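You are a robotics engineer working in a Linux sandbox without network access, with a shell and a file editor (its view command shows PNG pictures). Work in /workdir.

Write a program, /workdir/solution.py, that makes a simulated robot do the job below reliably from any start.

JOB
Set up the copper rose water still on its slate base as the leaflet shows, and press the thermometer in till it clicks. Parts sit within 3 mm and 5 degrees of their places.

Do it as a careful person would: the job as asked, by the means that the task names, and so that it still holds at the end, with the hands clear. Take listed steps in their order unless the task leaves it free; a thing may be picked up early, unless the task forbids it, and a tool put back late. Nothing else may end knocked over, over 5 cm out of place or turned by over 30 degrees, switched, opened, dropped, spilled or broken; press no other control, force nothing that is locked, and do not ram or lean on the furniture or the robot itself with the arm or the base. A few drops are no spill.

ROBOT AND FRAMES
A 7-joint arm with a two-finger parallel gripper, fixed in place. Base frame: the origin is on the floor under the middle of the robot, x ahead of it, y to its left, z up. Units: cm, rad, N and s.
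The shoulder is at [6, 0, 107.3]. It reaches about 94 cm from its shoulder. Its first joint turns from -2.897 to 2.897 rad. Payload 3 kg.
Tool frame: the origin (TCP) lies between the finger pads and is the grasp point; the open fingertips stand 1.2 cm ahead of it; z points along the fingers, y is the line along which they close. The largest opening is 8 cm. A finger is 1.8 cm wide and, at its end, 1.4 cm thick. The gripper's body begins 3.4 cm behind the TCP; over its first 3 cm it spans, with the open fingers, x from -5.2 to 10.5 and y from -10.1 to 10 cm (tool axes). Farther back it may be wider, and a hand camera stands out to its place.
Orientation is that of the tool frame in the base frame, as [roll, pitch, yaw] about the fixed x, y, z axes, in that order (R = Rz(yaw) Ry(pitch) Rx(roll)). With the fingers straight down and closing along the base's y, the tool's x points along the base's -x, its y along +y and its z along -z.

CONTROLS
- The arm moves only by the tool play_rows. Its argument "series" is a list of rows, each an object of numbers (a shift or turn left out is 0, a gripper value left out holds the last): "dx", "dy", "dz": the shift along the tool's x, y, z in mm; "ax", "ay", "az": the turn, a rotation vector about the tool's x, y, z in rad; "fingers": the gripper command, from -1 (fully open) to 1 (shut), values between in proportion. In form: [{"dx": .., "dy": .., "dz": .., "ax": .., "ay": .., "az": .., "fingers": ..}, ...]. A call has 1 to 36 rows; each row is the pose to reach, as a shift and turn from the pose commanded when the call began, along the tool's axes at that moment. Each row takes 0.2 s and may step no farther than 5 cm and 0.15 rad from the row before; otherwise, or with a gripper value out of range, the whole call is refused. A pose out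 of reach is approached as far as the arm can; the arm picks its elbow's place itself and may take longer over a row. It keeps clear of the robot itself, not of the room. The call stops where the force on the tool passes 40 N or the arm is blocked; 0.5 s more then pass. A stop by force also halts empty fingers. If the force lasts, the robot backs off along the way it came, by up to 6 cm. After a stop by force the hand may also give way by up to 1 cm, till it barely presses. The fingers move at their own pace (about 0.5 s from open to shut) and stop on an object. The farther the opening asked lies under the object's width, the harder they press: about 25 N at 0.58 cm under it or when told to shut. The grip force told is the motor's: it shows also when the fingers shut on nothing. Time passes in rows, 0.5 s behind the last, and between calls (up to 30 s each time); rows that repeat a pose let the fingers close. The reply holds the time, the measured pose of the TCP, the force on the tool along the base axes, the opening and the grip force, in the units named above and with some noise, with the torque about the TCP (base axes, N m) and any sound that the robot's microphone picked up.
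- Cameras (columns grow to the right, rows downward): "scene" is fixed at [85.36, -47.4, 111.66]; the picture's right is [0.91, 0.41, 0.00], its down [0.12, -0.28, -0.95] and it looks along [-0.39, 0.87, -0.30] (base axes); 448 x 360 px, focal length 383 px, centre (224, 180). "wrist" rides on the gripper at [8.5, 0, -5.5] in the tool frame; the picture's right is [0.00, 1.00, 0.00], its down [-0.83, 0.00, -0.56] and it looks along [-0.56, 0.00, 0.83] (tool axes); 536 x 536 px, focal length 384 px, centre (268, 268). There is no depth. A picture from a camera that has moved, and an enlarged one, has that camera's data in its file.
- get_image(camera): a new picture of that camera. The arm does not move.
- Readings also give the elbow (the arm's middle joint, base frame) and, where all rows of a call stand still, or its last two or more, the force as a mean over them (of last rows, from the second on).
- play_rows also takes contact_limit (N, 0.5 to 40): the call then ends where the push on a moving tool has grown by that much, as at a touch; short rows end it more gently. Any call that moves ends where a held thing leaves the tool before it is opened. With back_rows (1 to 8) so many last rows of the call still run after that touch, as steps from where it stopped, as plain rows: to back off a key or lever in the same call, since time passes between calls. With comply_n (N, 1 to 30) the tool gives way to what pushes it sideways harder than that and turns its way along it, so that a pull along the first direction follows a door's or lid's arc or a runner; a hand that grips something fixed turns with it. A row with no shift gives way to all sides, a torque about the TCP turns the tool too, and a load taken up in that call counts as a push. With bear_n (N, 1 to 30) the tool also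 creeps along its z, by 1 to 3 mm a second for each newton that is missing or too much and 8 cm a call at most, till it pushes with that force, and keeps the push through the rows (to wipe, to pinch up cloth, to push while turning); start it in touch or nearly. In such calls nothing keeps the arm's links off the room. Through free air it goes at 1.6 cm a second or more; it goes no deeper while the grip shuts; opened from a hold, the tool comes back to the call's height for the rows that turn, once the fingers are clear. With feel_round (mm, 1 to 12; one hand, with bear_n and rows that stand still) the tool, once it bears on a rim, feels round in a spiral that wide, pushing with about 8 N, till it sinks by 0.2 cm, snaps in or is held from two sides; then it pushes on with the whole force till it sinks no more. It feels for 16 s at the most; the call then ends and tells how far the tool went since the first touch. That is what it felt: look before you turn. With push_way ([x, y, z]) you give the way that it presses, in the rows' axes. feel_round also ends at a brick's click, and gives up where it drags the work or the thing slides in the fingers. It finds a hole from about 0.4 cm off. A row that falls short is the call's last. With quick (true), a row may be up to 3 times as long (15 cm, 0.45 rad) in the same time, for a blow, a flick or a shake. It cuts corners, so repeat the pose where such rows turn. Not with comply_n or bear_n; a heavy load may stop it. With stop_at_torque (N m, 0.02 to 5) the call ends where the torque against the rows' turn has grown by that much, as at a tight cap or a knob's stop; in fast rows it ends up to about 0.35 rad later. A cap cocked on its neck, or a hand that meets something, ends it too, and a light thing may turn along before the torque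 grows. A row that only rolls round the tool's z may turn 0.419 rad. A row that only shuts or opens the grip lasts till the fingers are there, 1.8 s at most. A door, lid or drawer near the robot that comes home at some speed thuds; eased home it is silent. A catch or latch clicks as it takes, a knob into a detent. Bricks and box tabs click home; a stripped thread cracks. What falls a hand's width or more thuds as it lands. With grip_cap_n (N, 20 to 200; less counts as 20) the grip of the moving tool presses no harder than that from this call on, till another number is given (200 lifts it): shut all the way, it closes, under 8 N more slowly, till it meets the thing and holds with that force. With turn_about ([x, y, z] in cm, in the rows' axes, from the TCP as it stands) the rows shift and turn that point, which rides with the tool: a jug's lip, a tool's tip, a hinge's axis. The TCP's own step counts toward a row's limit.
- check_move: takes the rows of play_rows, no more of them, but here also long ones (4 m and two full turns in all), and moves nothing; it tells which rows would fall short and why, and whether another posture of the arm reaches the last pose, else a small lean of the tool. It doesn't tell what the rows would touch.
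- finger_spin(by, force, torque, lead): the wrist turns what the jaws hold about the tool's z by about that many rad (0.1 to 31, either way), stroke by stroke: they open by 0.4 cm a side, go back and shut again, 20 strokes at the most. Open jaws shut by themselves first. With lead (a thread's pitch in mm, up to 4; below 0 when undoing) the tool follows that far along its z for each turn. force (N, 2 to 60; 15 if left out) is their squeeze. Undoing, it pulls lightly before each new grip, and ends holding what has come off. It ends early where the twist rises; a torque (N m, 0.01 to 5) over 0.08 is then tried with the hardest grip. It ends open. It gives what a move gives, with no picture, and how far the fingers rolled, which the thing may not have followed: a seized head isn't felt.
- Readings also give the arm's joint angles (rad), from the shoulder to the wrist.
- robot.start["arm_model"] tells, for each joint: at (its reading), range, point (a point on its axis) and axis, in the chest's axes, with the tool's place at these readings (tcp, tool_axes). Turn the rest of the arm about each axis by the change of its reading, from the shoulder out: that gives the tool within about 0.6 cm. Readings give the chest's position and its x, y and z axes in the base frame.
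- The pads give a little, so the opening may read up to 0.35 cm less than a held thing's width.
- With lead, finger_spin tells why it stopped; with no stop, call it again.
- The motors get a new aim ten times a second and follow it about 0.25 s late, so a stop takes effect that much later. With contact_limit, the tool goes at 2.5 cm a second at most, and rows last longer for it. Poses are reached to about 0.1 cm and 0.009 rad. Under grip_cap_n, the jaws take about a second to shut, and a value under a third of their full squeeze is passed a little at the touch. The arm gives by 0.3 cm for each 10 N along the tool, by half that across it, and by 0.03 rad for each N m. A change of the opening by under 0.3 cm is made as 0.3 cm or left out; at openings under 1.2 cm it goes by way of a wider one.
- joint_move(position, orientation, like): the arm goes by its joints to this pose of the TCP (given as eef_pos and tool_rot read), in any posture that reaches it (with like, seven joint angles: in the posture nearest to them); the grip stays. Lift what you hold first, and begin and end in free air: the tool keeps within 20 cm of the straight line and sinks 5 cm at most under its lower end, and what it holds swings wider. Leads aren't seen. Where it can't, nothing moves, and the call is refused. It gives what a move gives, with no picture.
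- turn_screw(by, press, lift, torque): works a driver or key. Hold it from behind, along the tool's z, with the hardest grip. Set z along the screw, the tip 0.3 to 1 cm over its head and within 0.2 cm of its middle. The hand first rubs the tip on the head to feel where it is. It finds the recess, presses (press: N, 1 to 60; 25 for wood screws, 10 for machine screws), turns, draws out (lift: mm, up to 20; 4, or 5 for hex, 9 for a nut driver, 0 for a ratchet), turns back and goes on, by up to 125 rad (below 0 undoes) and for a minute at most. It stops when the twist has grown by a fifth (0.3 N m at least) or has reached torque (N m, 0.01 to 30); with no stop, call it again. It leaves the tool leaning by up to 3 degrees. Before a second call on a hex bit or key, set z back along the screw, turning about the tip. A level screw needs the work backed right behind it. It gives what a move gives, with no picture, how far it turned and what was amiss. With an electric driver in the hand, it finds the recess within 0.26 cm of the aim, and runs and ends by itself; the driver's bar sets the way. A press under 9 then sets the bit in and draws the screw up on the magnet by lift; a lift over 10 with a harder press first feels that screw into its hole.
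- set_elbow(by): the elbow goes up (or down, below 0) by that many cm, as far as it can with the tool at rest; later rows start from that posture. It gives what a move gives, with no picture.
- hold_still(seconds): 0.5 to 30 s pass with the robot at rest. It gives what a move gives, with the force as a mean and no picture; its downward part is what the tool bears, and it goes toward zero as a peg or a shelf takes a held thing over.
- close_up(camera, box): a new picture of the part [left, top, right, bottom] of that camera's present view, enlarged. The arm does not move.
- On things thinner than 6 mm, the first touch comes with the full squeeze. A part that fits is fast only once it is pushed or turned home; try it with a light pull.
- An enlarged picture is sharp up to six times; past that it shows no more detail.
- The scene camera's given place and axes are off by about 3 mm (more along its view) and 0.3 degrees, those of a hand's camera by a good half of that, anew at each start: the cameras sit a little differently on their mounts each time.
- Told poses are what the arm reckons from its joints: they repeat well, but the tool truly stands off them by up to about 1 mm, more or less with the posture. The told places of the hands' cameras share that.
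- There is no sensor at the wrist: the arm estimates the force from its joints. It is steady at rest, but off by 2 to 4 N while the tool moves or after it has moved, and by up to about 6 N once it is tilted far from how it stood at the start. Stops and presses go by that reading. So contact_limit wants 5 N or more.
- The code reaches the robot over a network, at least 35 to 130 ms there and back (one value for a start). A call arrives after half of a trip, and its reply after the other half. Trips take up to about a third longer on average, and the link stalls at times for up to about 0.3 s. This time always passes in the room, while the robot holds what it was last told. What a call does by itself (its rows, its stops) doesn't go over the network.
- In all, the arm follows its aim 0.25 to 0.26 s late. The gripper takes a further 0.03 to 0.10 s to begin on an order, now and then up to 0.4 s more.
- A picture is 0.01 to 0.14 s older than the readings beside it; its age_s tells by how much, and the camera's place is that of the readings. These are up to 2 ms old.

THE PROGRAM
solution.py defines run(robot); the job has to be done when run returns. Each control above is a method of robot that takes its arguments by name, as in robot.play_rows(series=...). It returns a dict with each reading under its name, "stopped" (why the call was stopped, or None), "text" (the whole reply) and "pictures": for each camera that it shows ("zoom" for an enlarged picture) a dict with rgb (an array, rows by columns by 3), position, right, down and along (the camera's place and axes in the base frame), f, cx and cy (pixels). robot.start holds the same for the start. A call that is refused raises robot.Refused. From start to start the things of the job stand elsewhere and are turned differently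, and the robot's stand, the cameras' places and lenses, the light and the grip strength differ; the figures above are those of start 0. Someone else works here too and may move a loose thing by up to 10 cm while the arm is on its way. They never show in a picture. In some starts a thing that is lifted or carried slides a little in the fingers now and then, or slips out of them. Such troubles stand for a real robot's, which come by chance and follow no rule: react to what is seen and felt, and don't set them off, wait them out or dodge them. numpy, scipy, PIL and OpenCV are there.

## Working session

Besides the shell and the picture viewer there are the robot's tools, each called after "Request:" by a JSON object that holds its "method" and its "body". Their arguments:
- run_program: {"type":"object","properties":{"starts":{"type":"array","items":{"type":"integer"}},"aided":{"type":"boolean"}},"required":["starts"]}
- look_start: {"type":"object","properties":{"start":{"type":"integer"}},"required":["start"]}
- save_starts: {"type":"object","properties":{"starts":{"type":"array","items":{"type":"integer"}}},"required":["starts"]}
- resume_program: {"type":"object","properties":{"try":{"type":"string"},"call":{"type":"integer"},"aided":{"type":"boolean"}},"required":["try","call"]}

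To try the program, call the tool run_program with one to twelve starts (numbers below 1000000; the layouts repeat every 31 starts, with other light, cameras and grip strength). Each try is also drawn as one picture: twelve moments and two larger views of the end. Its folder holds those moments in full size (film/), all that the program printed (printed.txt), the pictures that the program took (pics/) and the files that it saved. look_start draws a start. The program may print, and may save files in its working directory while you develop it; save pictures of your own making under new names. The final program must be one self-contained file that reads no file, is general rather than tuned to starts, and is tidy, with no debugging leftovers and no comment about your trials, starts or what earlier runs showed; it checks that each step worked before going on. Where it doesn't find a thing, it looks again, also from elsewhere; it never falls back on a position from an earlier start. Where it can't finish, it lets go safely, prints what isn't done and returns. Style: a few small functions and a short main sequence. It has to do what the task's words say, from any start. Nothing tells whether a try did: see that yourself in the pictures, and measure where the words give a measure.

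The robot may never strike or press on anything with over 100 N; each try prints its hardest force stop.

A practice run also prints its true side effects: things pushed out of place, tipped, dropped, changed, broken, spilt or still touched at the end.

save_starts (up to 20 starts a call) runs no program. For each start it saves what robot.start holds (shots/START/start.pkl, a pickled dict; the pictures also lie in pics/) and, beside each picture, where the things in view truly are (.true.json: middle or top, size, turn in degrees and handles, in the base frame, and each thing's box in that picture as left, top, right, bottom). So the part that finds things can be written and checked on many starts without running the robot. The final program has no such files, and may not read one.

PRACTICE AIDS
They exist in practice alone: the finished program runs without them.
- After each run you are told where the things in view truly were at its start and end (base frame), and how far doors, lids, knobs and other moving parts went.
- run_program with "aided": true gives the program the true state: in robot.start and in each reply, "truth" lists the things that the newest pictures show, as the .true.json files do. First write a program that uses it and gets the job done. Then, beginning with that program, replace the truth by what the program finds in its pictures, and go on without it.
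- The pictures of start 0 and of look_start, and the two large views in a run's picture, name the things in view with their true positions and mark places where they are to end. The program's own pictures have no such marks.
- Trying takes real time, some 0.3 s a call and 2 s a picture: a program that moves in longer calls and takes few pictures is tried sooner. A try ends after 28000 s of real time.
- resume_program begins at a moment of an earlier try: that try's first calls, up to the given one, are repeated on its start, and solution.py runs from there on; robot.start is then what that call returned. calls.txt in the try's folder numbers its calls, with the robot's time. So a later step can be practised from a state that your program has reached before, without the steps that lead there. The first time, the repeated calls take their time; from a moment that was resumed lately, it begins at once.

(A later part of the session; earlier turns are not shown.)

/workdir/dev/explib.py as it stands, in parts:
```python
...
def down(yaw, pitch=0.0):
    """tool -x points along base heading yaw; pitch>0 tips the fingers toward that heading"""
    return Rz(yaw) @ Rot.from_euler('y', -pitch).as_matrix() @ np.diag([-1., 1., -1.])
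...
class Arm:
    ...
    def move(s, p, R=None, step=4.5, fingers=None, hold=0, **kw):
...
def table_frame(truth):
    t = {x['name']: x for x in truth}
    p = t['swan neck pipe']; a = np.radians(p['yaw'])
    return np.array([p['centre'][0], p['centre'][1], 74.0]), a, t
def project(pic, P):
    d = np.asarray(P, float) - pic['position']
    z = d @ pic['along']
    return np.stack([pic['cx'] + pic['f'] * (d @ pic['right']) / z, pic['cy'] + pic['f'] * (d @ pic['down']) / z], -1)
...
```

View /workdir/pics/leaf.png

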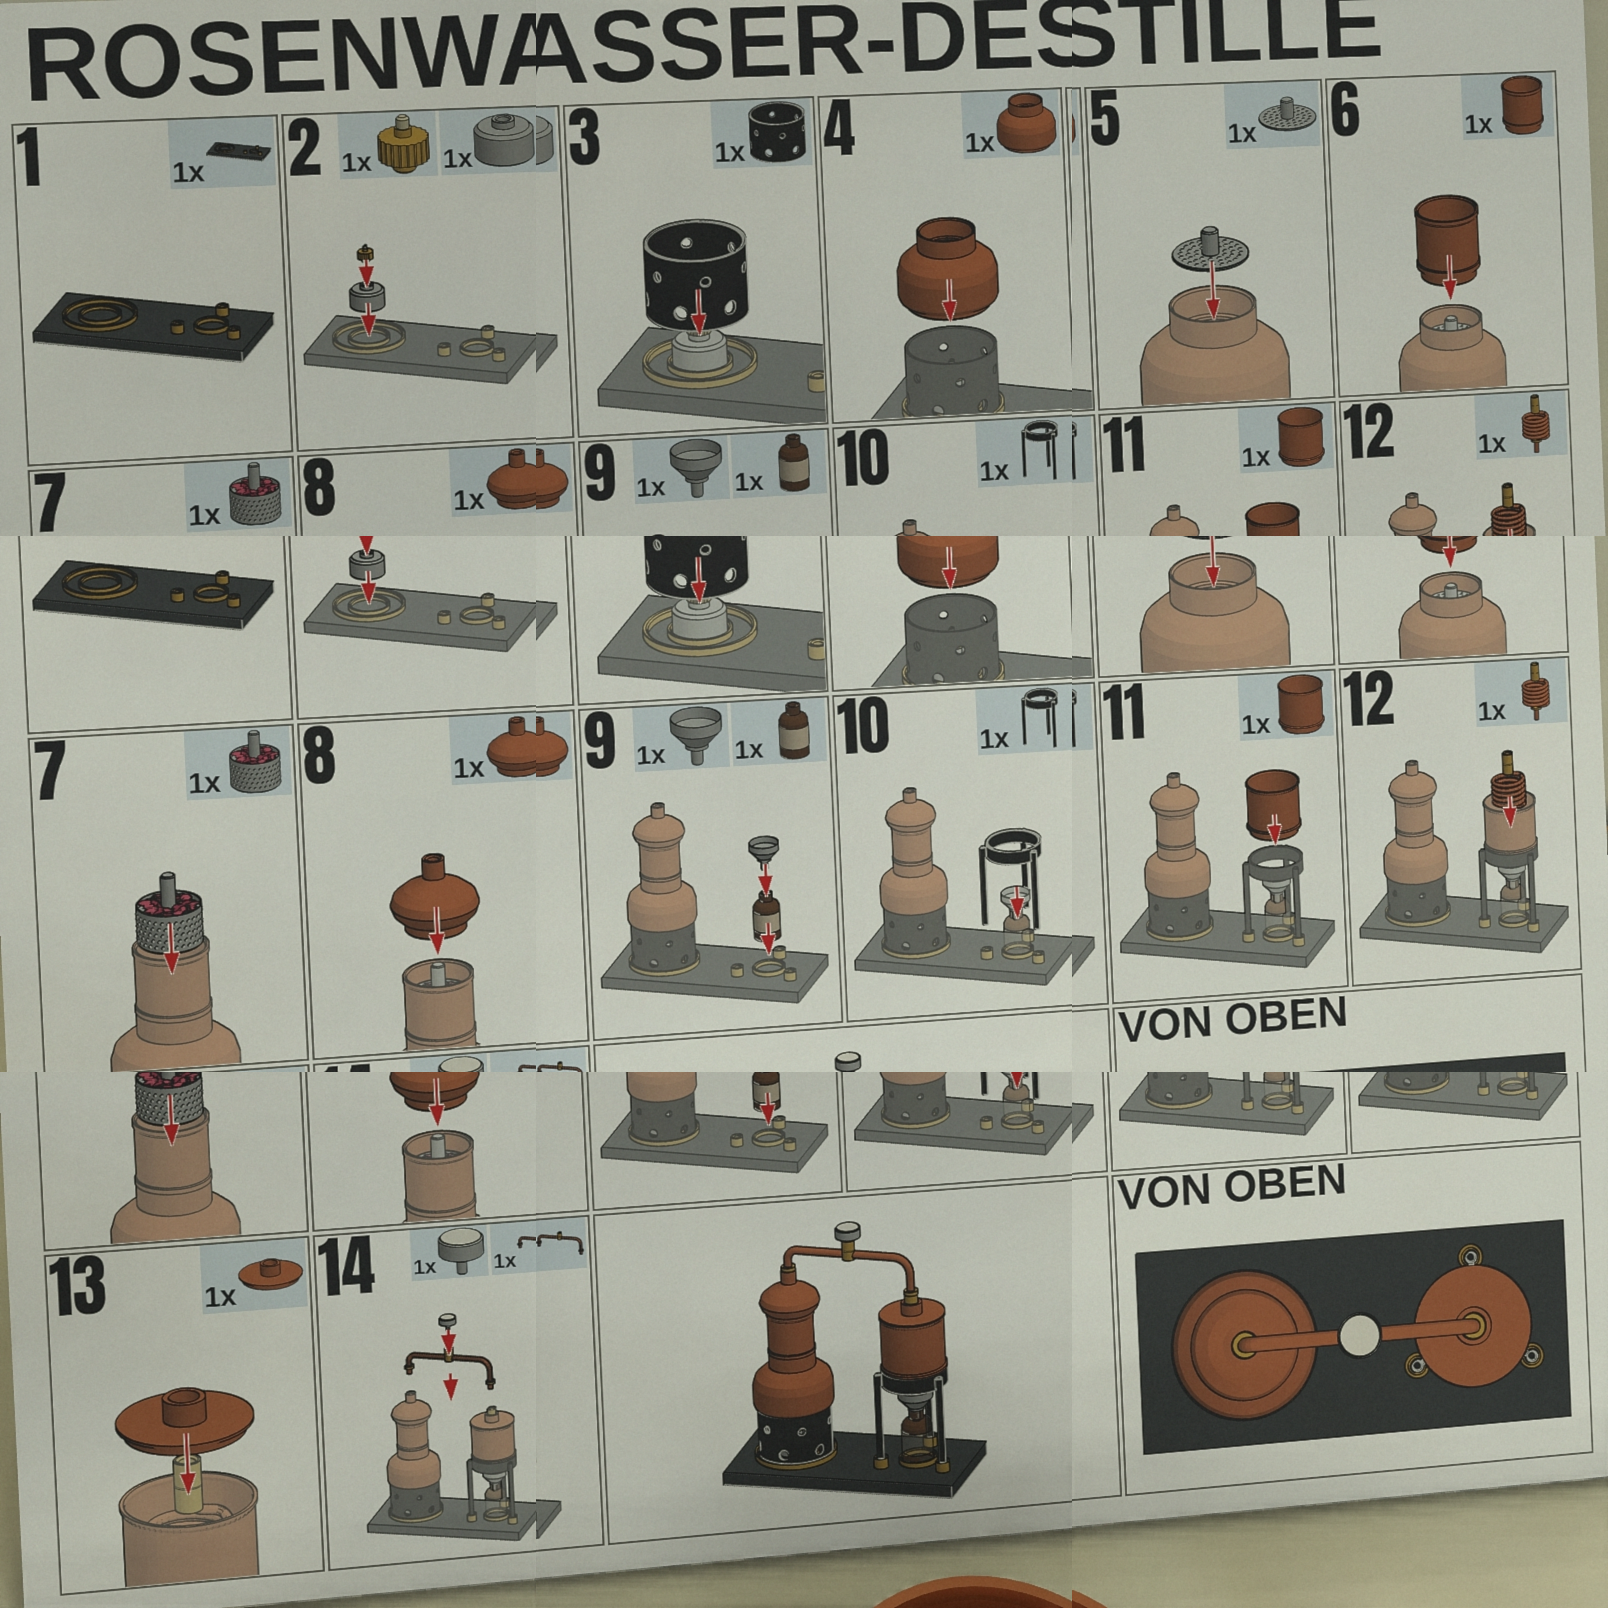

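View /workdir/pics/p1.png

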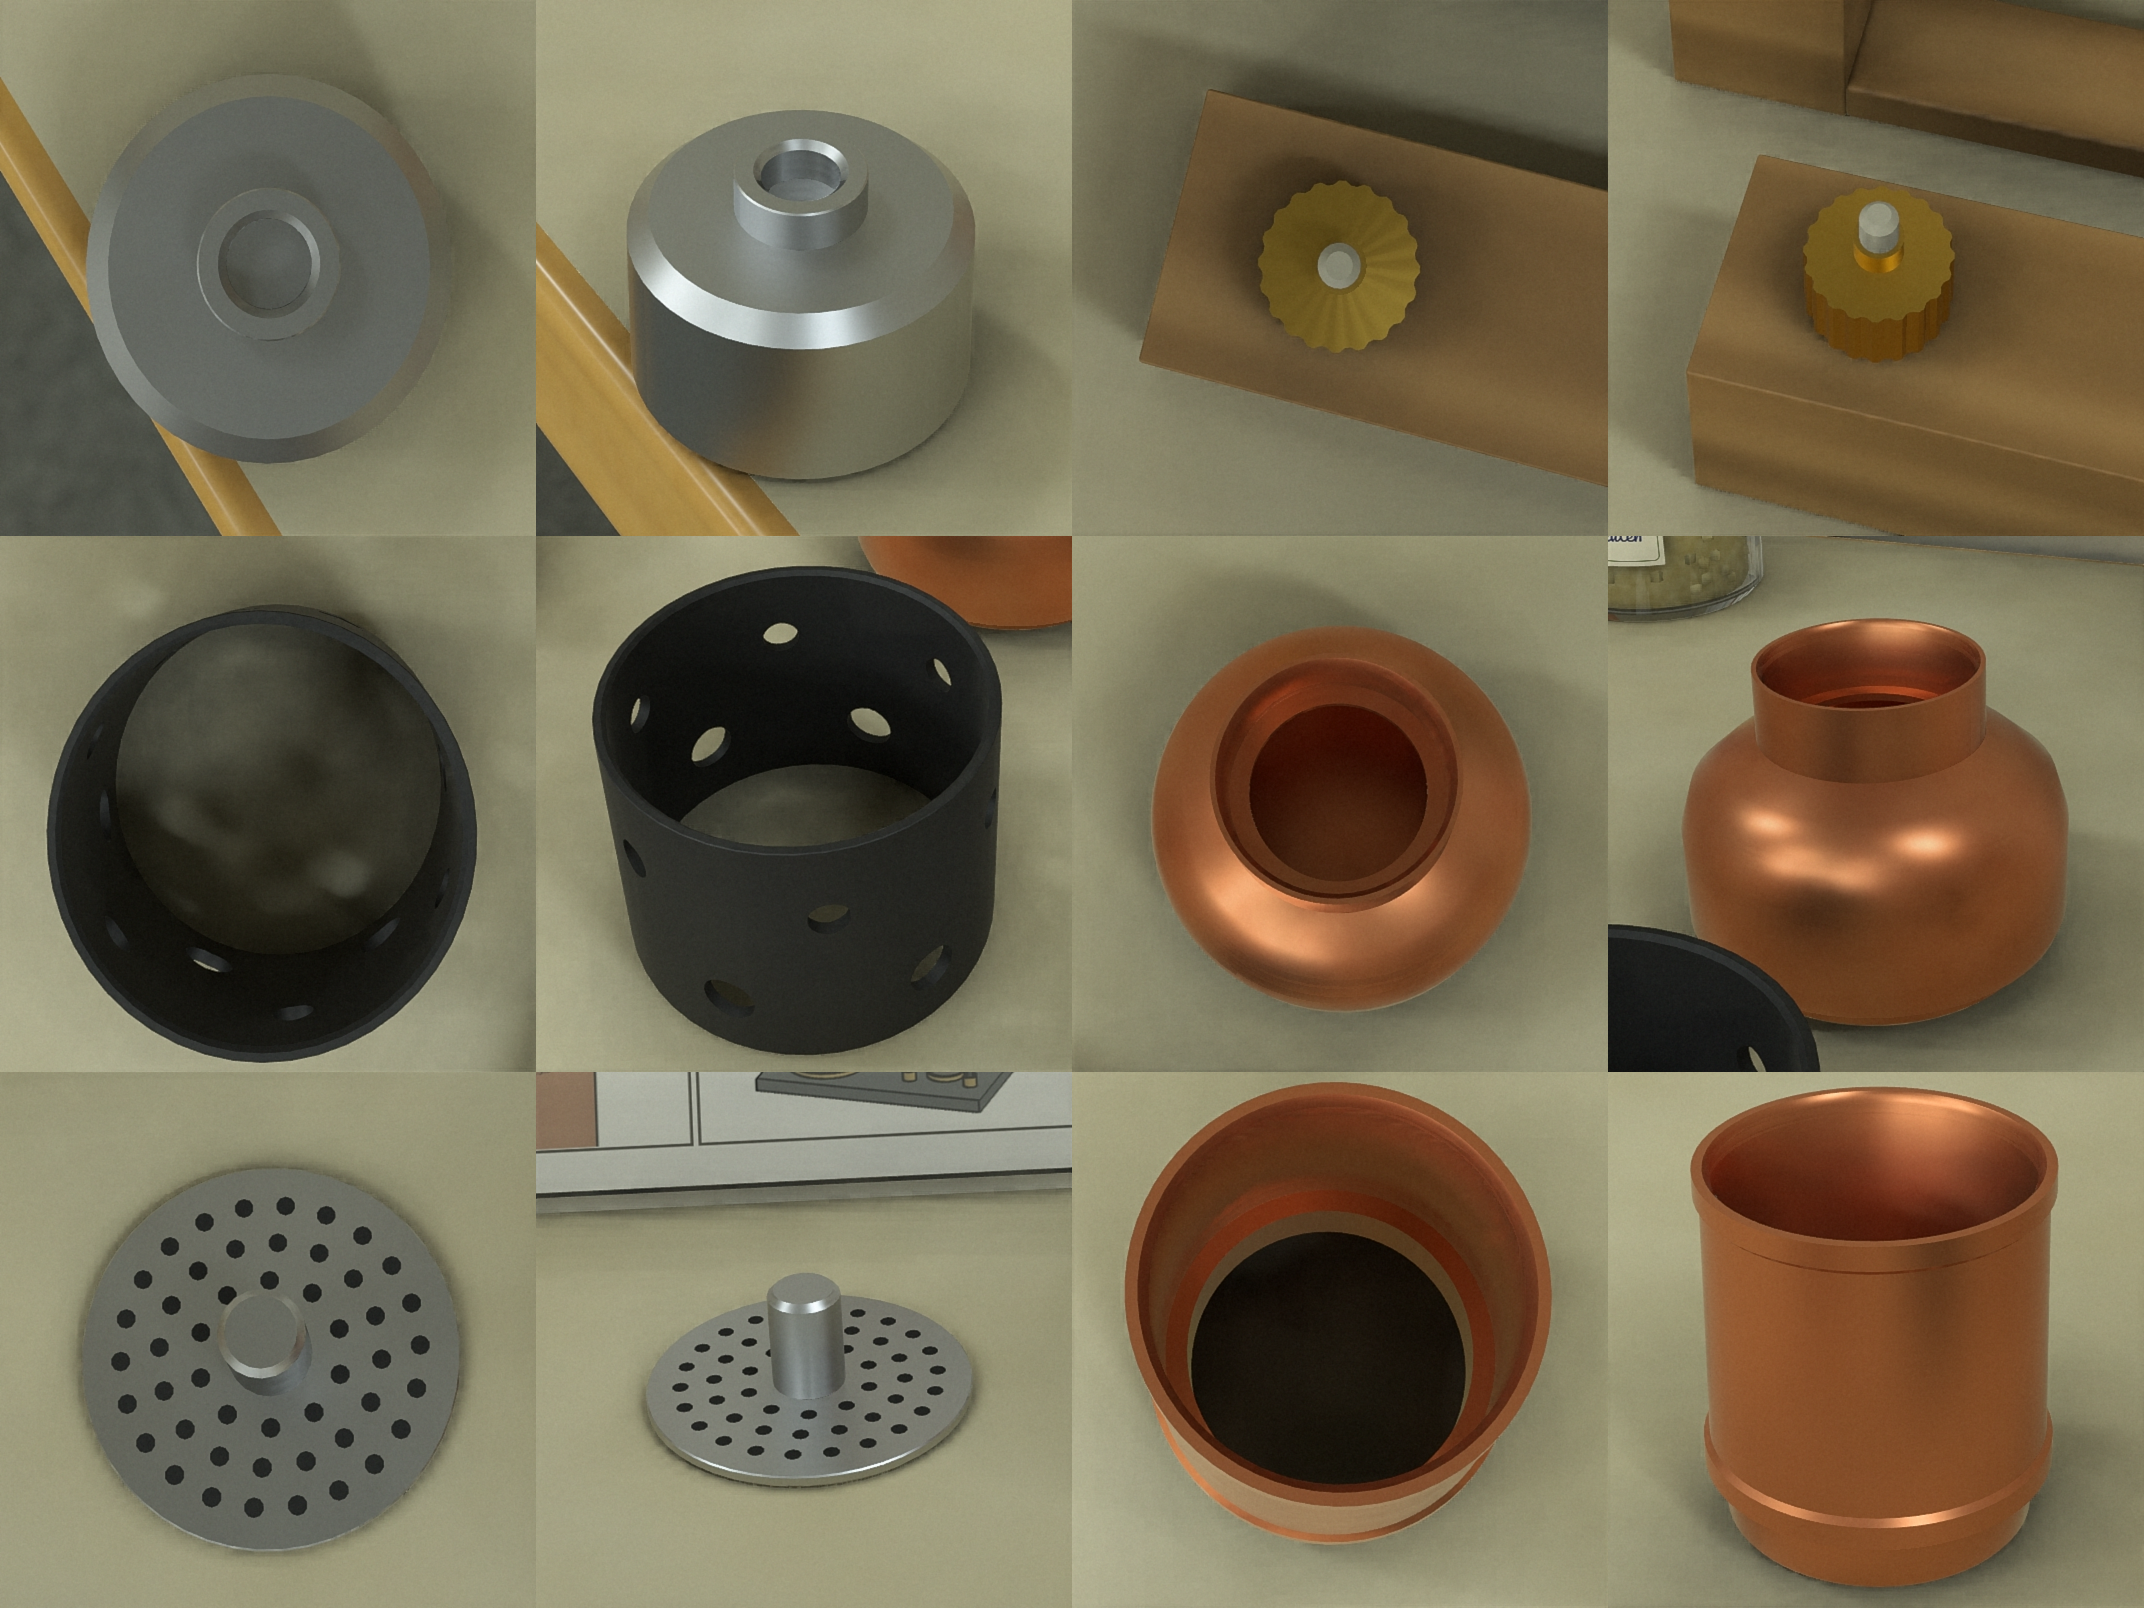

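View /workdir/pics/p2.png

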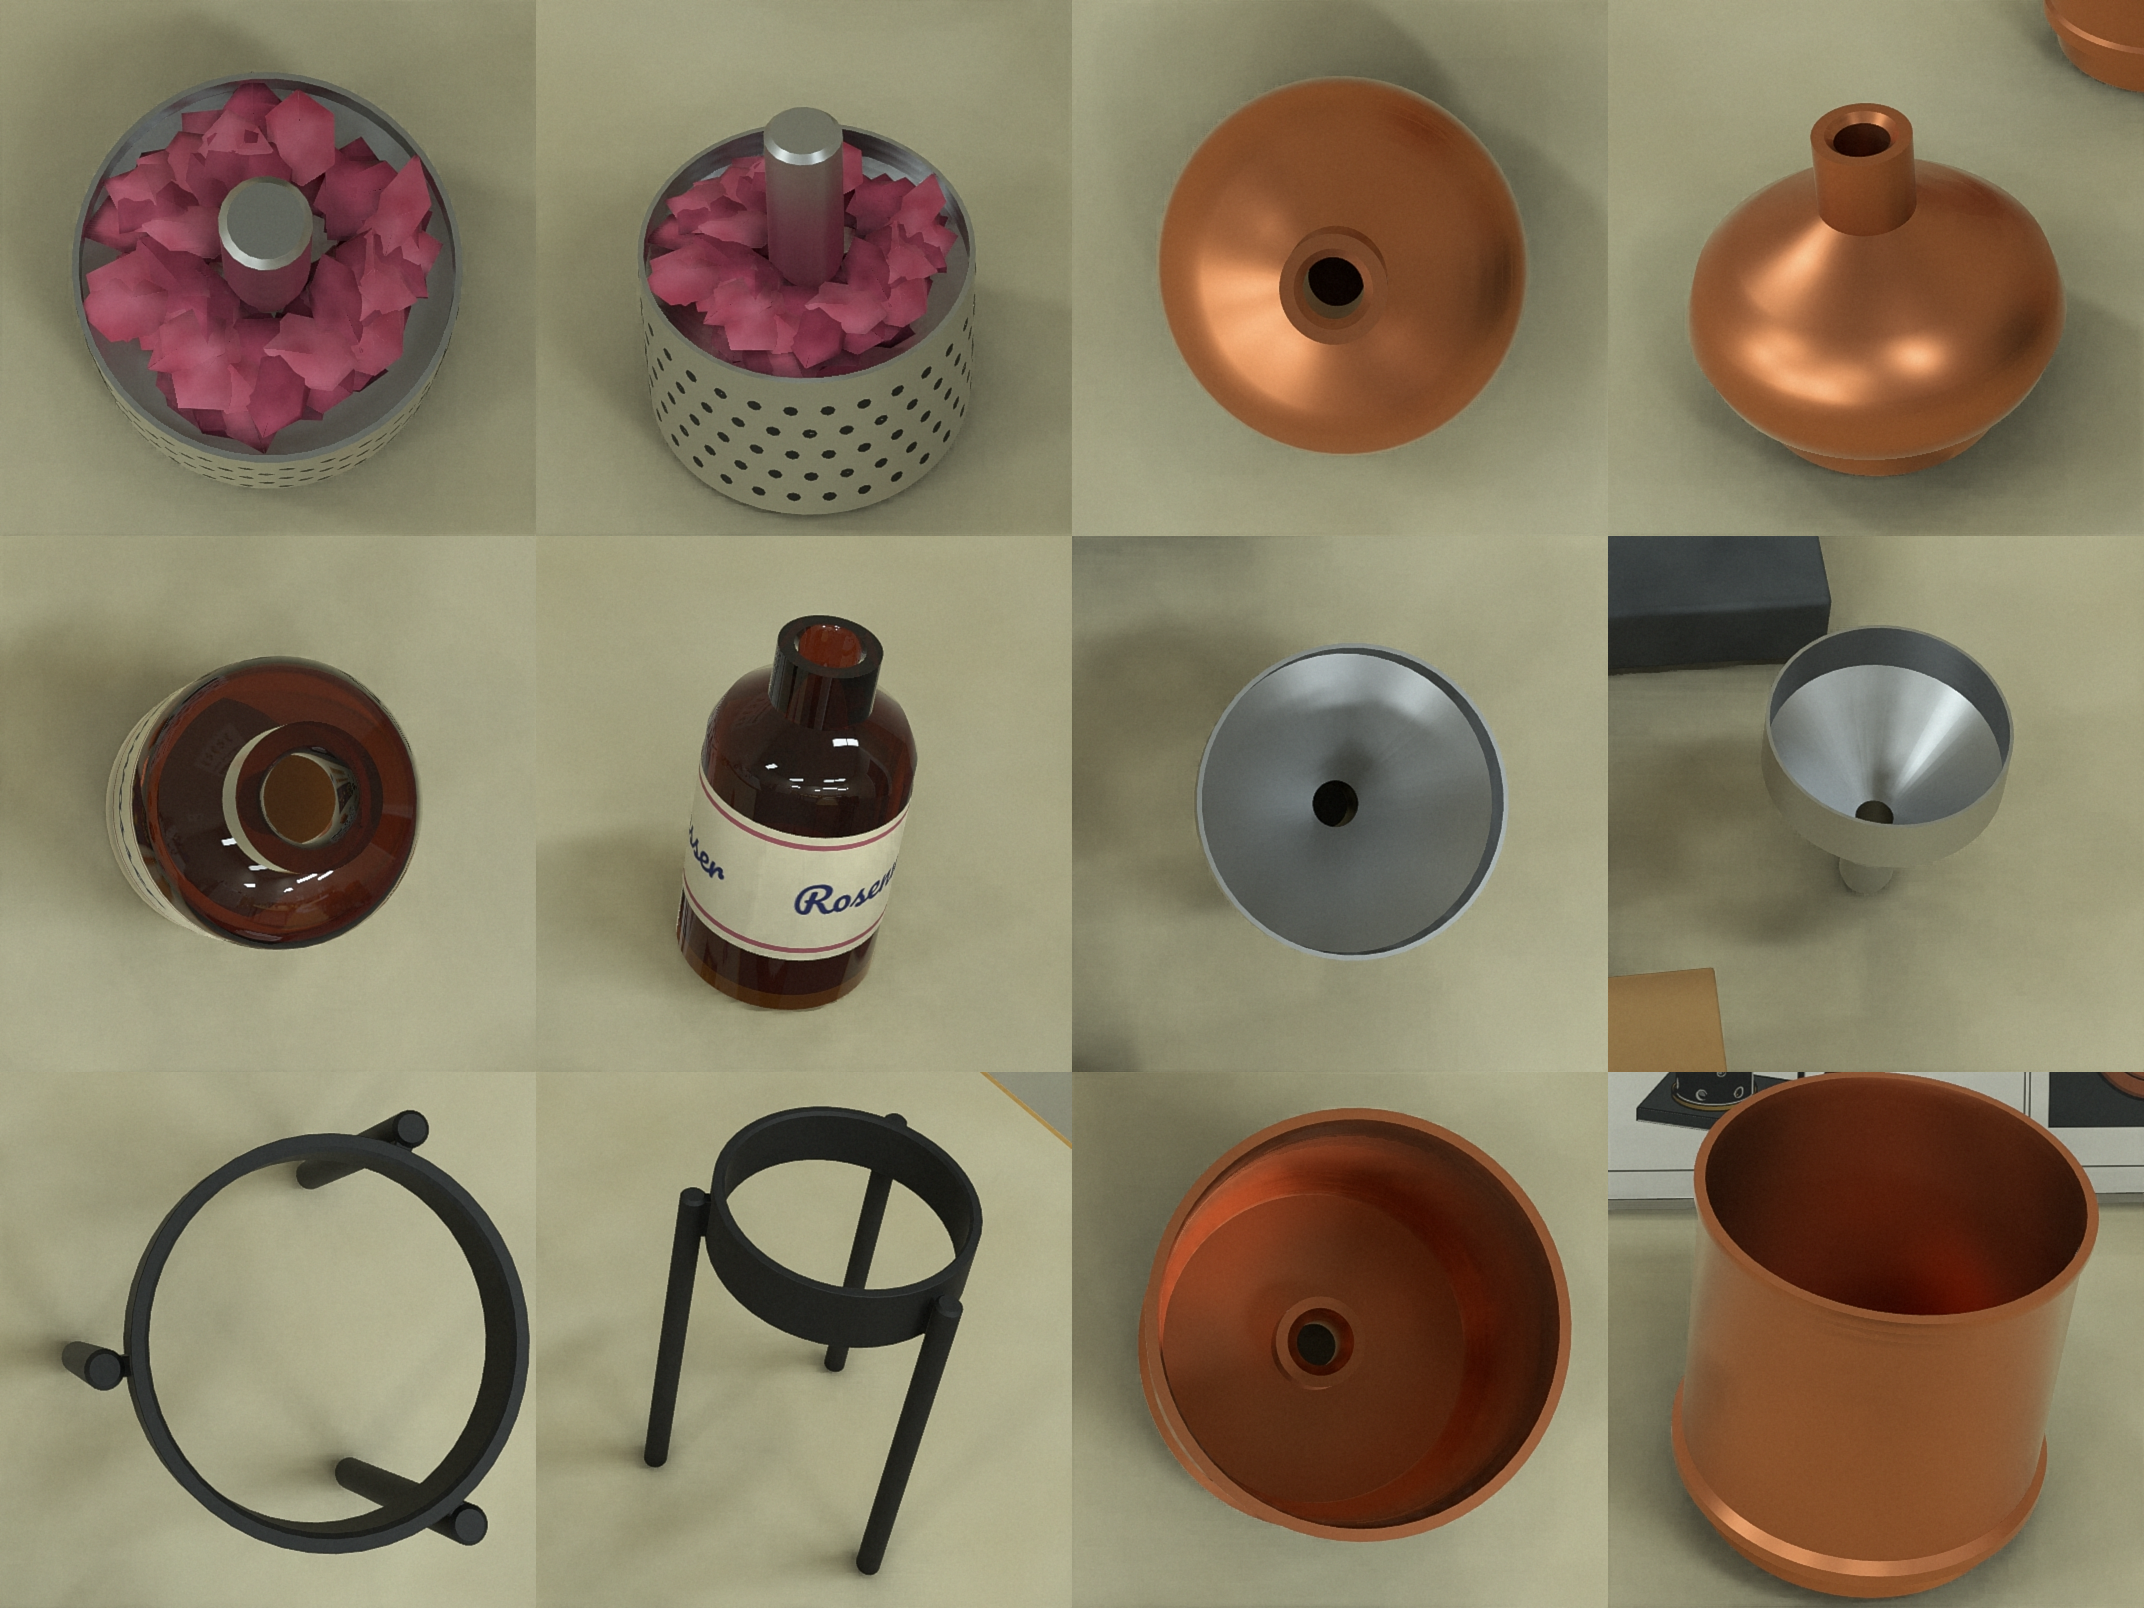

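View /workdir/pics/p3.png

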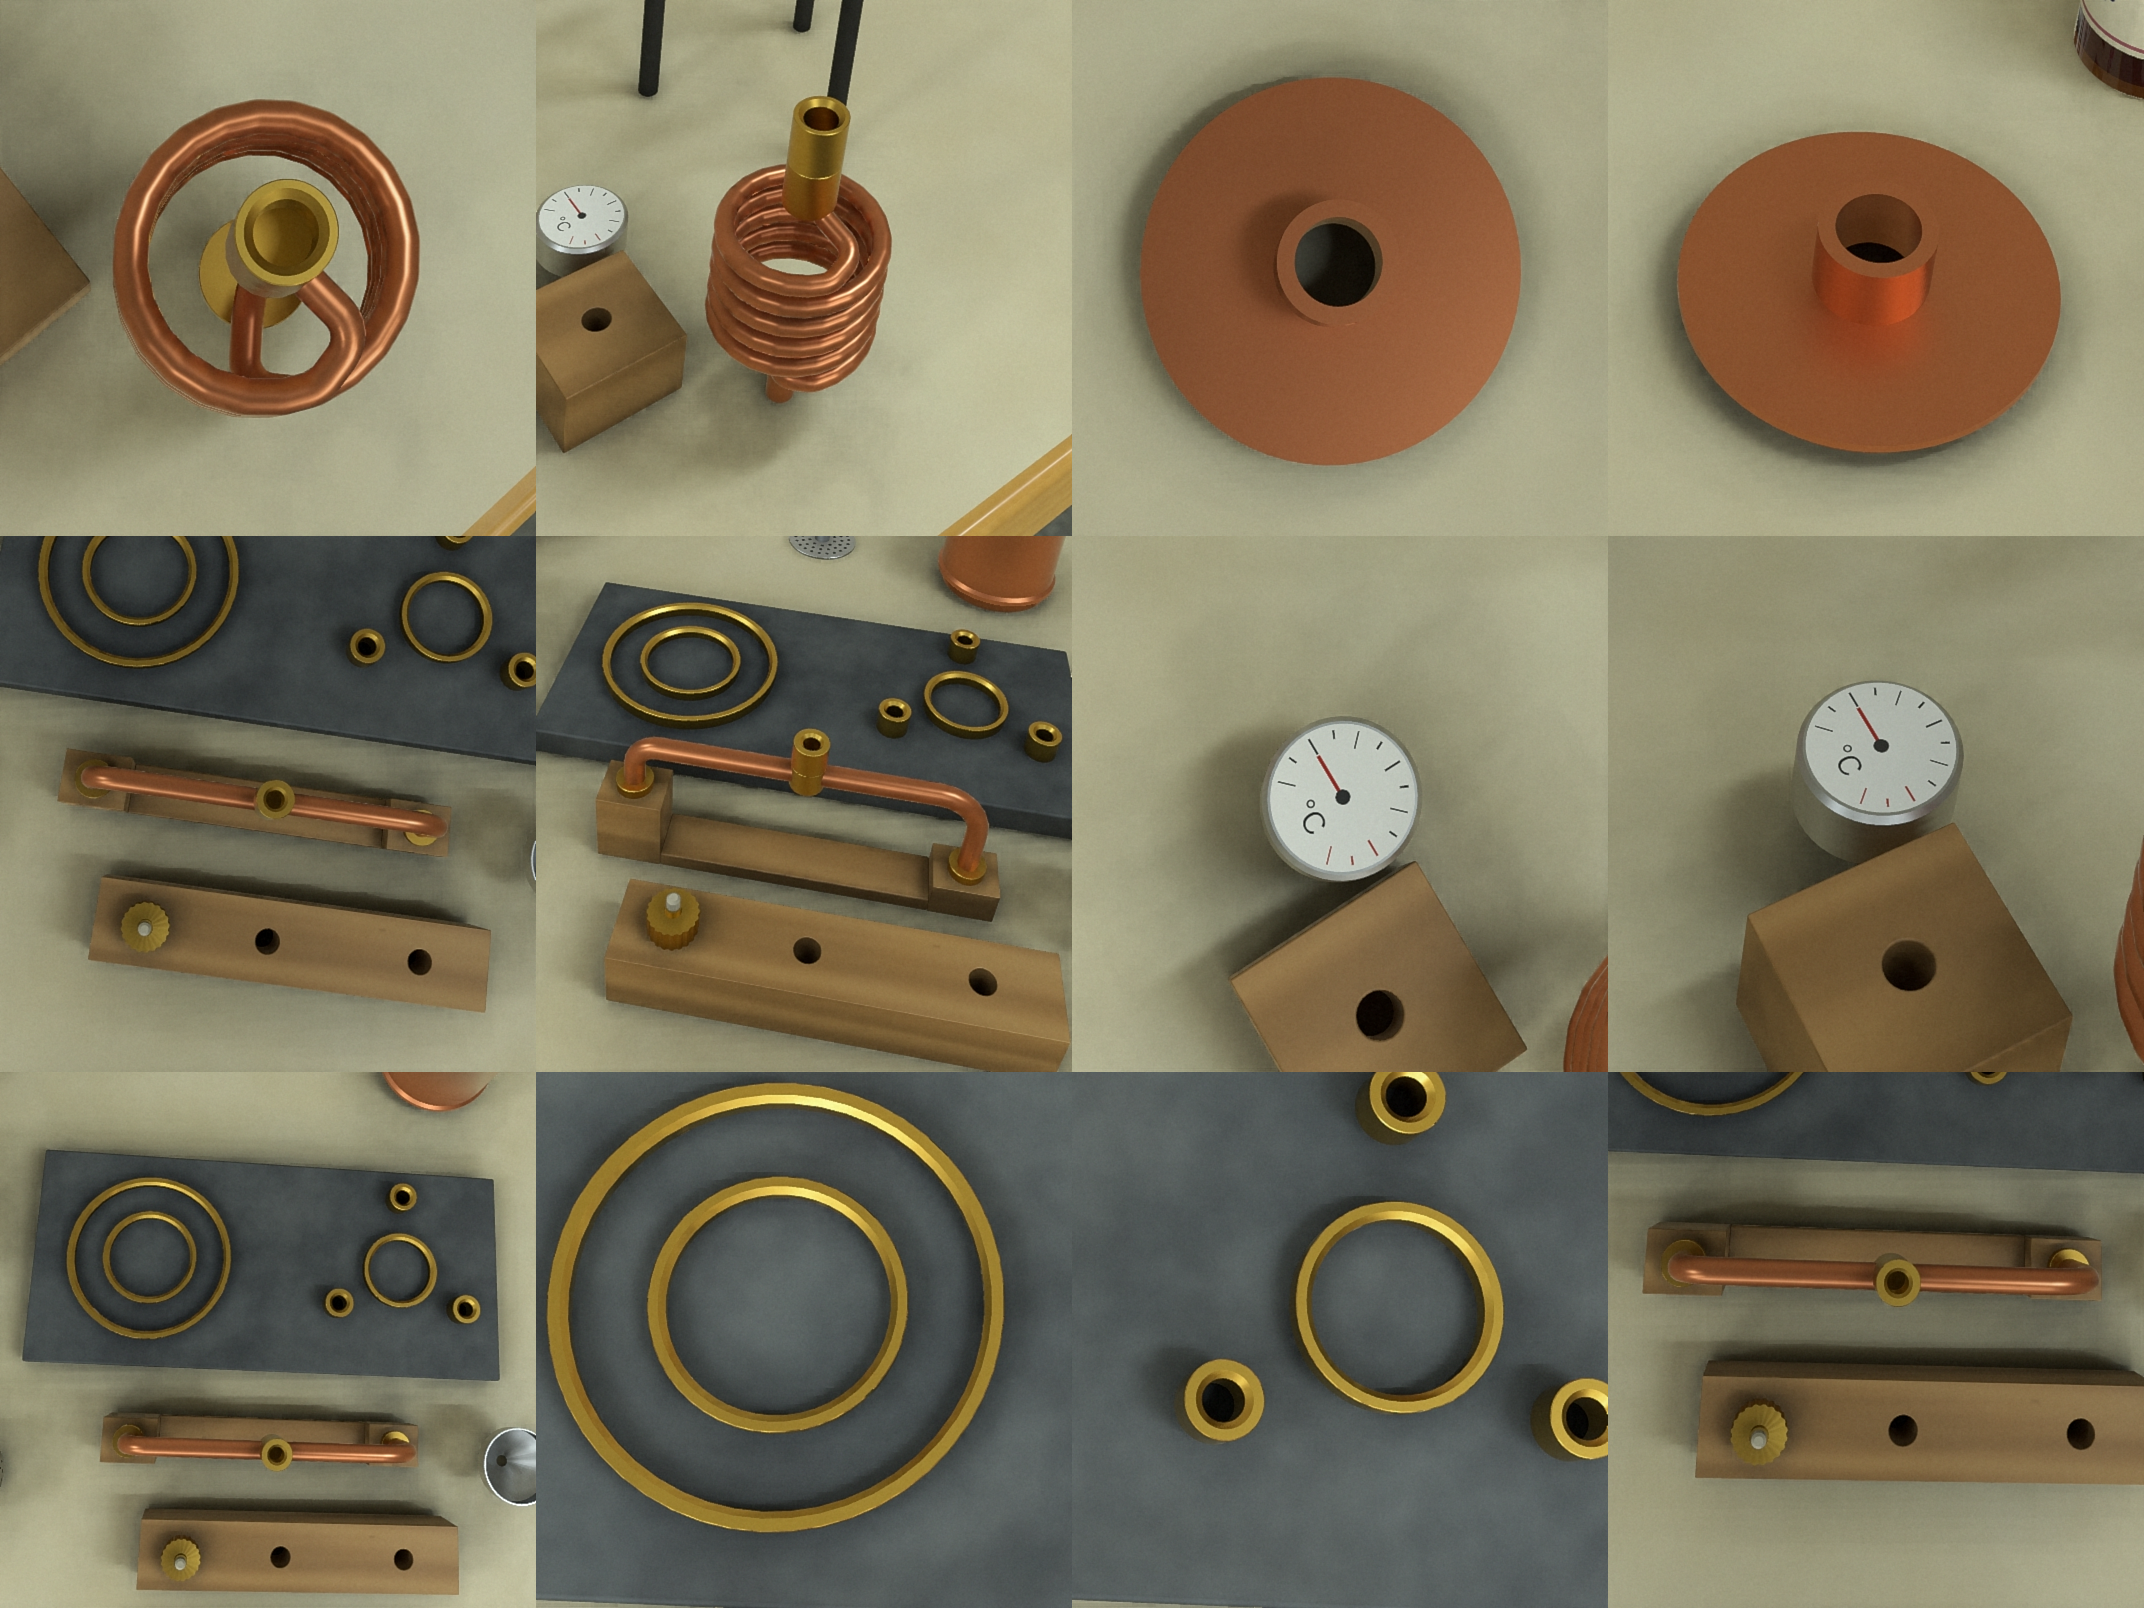

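```bash
cd /workdir
python3 -c "
import json,pickle,numpy as np
for i in range(31):
    t={x['name']:x for x in json.load(open(f'shots/{i}/pics/000_scene.true.json'))['things']}
    print(i,[(n.split()[-1],round(np.hypot(x['centre'][0]-6,x['centre'][1]))) for n,x in t.items() if not 33<np.hypot(x['centre'][0]-6,x['centre'][1])<76])
"
cat > dev/e3.py <<'E'
def run(robot):
    o, a, t = table_frame(robot.start['truth'])
    A = Arm(robot)
    sc = robot.start['pictures']['scene']
    out = []
    P = np.array([42, -32, sc['position'][2] - 8.0])
    hd = np.arctan2(*(P - sc['position'])[1::-1])
    print(sc['position'], hd, sc['f'])
    def shot(rad, dz):
        u, v = project(sc, A.p + [0, 0, dz]); h = sc['f'] * rad / ((A.p - sc['position']) @ sc['along'])
        z = robot.close_up(camera='scene', box=[int(u-h), int(max(0,v-h*0.8)), int(u+h), int(max(0,v-h*0.8)+h*1.6)])['pictures']['zoom']
        out.append((z, A.p.copy(), A.R.copy(), A.o['joint angles'], A.o['grip_width']))
    for yaw in (hd - np.pi/2, hd - np.pi, hd):
        A.move(P, down(yaw), fingers=-1, hold=2); print(A.o['text'])
        shot(16, 8); shot(7, 2)
        A.move(P, fingers=0.75, hold=5); shot(5, 1)
    pickle.dump(out, open('out.pkl', 'wb'))
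E
cat dev/explib.py dev/e3.py > solution.py
```

```text
0 [('boiler', 78), ('tripod', 81)]
1 [('funnel', 32)]
2 [('funnel', 32)]
3 [('boiler', 87), ('column', 89), ('helmet', 76), ('tripod', 82), ('lid', 76)]
4 [('boiler', 81), ('tripod', 77), ('lid', 87)]
5 [('boiler', 77), ('column', 78), ('tripod', 82), ('coil', 78)]
6 [('boiler', 76), ('helmet', 79)]
7 [('thermometer', 31)]
8 [('helmet', 79), ('tripod', 76)]
9 [('ring', 87), ('helmet', 77)]
10 [('helmet', 79), ('lid', 84)]
11 [('boiler', 87), ('column', 81)]
12 [('column', 77)]
13 [('column', 85), ('basket', 77)]
14 [('boiler', 82), ('column', 82), ('helmet', 78), ('tripod', 81)]
15 [('boiler', 78), ('plate', 77), ('column', 85), ('coil', 78), ('thermometer', 85)]
16 [('holder', 30), ('plate', 24), ('basket', 32), ('funnel', 32), ('tripod', 82)]
17 [('column', 85), ('helmet', 82)]
18 []
19 [('boiler', 77), ('helmet', 85)]
20 [('column', 79), ('helmet', 88)]
21 [('boiler', 88)]
22 [('boiler', 81), ('plate', 78), ('column', 80), ('helmet', 77), ('tripod', 81)]
23 []
24 [('column', 80), ('lid', 78)]
25 [('basket', 88), ('pot', 77)]
26 [('funnel', 31)]
27 [('burner', 32), ('column', 84), ('funnel', 31), ('coil', 33)]
28 [('ring', 78), ('column', 83), ('basket', 78), ('tripod', 78), ('lid', 78)]
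29 [('column', 85), ('lid', 80)]
30 [('column', 89), ('lid', 78)]
```

Request:
{"method": "run_program", "body": {"starts": [18], "aided": true}}

```text
start 18: the program ran to its end; ended at 19 s after 15 calls; force stops 0; side effects: none; picture: runs/006_start18/film.png
truly, at the start (base frame, cm): spirit burner middle [34.3, 42.0, 75.6], turned 138.0 degrees; wick holder middle [40.3, 8.5, 77.7], turned -90.0 degrees; stove ring middle [58.5, 27.5, 77.3], turned -85.0 degrees; copper boiler middle [73.1, 27.9, 77.8], turned -65.0 degrees; sieve plate middle [74.1, 5.5, 74.9], turned 114.0 degrees; copper column middle [64.3, 43.6, 77.1], turned -15.0 degrees; petal basket middle [43.8, 21.6, 76.8], turned -49.0 degrees; copper helmet middle [51.1, 41.6, 77.1], turned -168.0 degrees; rose water bottle middle [64.4, -30.3, 77.4], turned 46.0 degrees; steel funnel middle [45.6, -10.5, 76.0], turned -22.0 degrees; tripod middle [51.4, -38.1, 80.2], turned -28.0 degrees; cooler pot middle [72.0, -6.9, 77.9], turned 18.0 degrees; cooling coil middle [38.9, -30.9, 79.7], turned 151.0 degrees; cooler lid middle [58.7, -21.3, 75.1], turned 1.0 degrees; swan neck pipe middle [46.3, 4.0, 78.5], turned -90.0 degrees; dial thermometer middle [46.5, -27.9, 75.3], turned -180.0 degrees
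truly, at the end (base frame, cm): spirit burner middle [34.3, 42.0, 75.6], turned 138.0 degrees; wick holder middle [40.3, 8.5, 77.7], turned -90.0 degrees; stove ring middle [58.5, 27.5, 77.3], turned -85.0 degrees; copper boiler middle [73.1, 27.9, 77.8], turned -65.0 degrees; sieve plate middle [74.1, 5.5, 74.9], turned 114.0 degrees; copper column middle [64.3, 43.6, 77.1], turned -15.0 degrees; petal basket middle [43.8, 21.6, 76.8], turned -49.0 degrees; copper helmet middle [51.1, 41.6, 77.1], turned -168.0 degrees; rose water bottle middle [64.4, -30.3, 77.4], turned 46.0 degrees; steel funnel middle [45.6, -10.5, 76.0], turned -22.0 degrees; tripod middle [51.4, -38.1, 80.2], turned -28.0 degrees; cooler pot middle [72.0, -6.9, 77.9], turned 18.0 degrees; cooling coil middle [38.9, -30.9, 79.7], turned 151.0 degrees; cooler lid middle [58.7, -21.3, 75.1], turned 1.0 degrees; swan neck pipe middle [46.3, 4.0, 78.5], turned -90.0 degrees; dial thermometer middle [46.5, -27.9, 75.3], turned -180.0 degrees
[ 19.22 -89.95 115.52] 1.1962545086954877 420.1
clock: 2.5
eef_pos: [41.97, -32.0, 107.56]
tool_rot: [-3.14, 0.002, 2.765]
ft_force: [0.2, 1.0, 0.7]
mean force: [0.45, -0.08, 0.89]
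ft_torque: [-0.08, 0.04, -0.05]
grip_width: 8.0
grip_force: 0.0
joint angles: [-0.283, -0.22, -0.424, 2.283, -0.103, 1.059, -0.269]
elbow: [5.5, -3.38, 139.78]
joints allow a turn about the tool's z of: [2.443, -4.014]
chest position: [0.0, 0.01, 107.29]
chest axes: [[1.0, 0.0, 0.0], [0.0, 1.0, 0.0], [0.0, 0.0, 1.0]]
clock: 8.6
eef_pos: [41.99, -31.99, 107.56]
tool_rot: [-3.141, 0.002, 1.196]
ft_force: [0.0, -0.6, -1.1]
mean force: [-0.04, -0.49, -1.08]
ft_torque: [0.14, 0.02, -0.11]
grip_width: 7.99
grip_force: 0.2
joint angles: [-0.436, -0.208, -0.276, 2.281, -0.066, 1.059, 1.271]
elbow: [6.19, -2.59, 139.9]
joints allow a turn about the tool's z of: [0.873, -5.585]
chest position: [0.0, 0.01, 107.29]
chest axes: [[1.0, 0.0, 0.0], [0.0, 1.0, 0.0], [0.0, 0.0, 1.0]]
clock: 16.6
eef_pos: [41.97, -31.96, 107.54]
tool_rot: [3.141, -0.002, -1.946]
ft_force: [1.0, -1.8, 0.0]
mean force: [1.2, -1.67, -0.09]
ft_torque: [0.13, 0.09, -0.03]
grip_width: 7.96
grip_force: 0.0
joint angles: [-0.131, -0.239, -0.565, 2.283, -0.148, 1.066, -1.806]
elbow: [4.72, -4.31, 139.69]
joints allow a turn about the tool's z of: [4.014, -2.443]
chest position: [0.0, 0.01, 107.29]
chest axes: [[1.0, 0.0, 0.0], [0.0, 1.0, 0.0], [0.0, 0.0, 1.0]]
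```

```bash
cd /workdir && cat > /tmp/g.py <<'E'
exec(open('dev/explib.py').read())
import cv2
out=pickle.load(open('runs/006_start18/out.pkl','rb'))
ims=[]
for k in (0,1,3,4,5,6):
    z,p,R,q,w=out[k]
    im=cv2.resize(z['rgb'],None,fx=1.5,fy=1.5,interpolation=cv2.INTER_CUBIC)
    ax = 0 if k in (0,1,2,6,7,8) else 1
    big = k%3==0
    st = 2 if big else 1
    for a in range(-14,15,st):
        for b in range(-24,3,st):
            v=np.zeros(3); v[ax]=a; v[2]=b
            u=(project(z,p+R@v))*1.5
            cv2.circle(im,(int(u[0]),int(u[1])),2 if (a==0 or b==0) else 1,(255,0,0) if (a==0 or b==0) else (0,160,255),-1)
    ims.append(cv2.resize(im,(672,540)))
cv2.imwrite('pics/m.png',np.vstack([np.hstack(ims[:3]),np.hstack(ims[3:])])[:,:,::-1])
E
python3 /tmp/g.py
```

```text
(no output)
```

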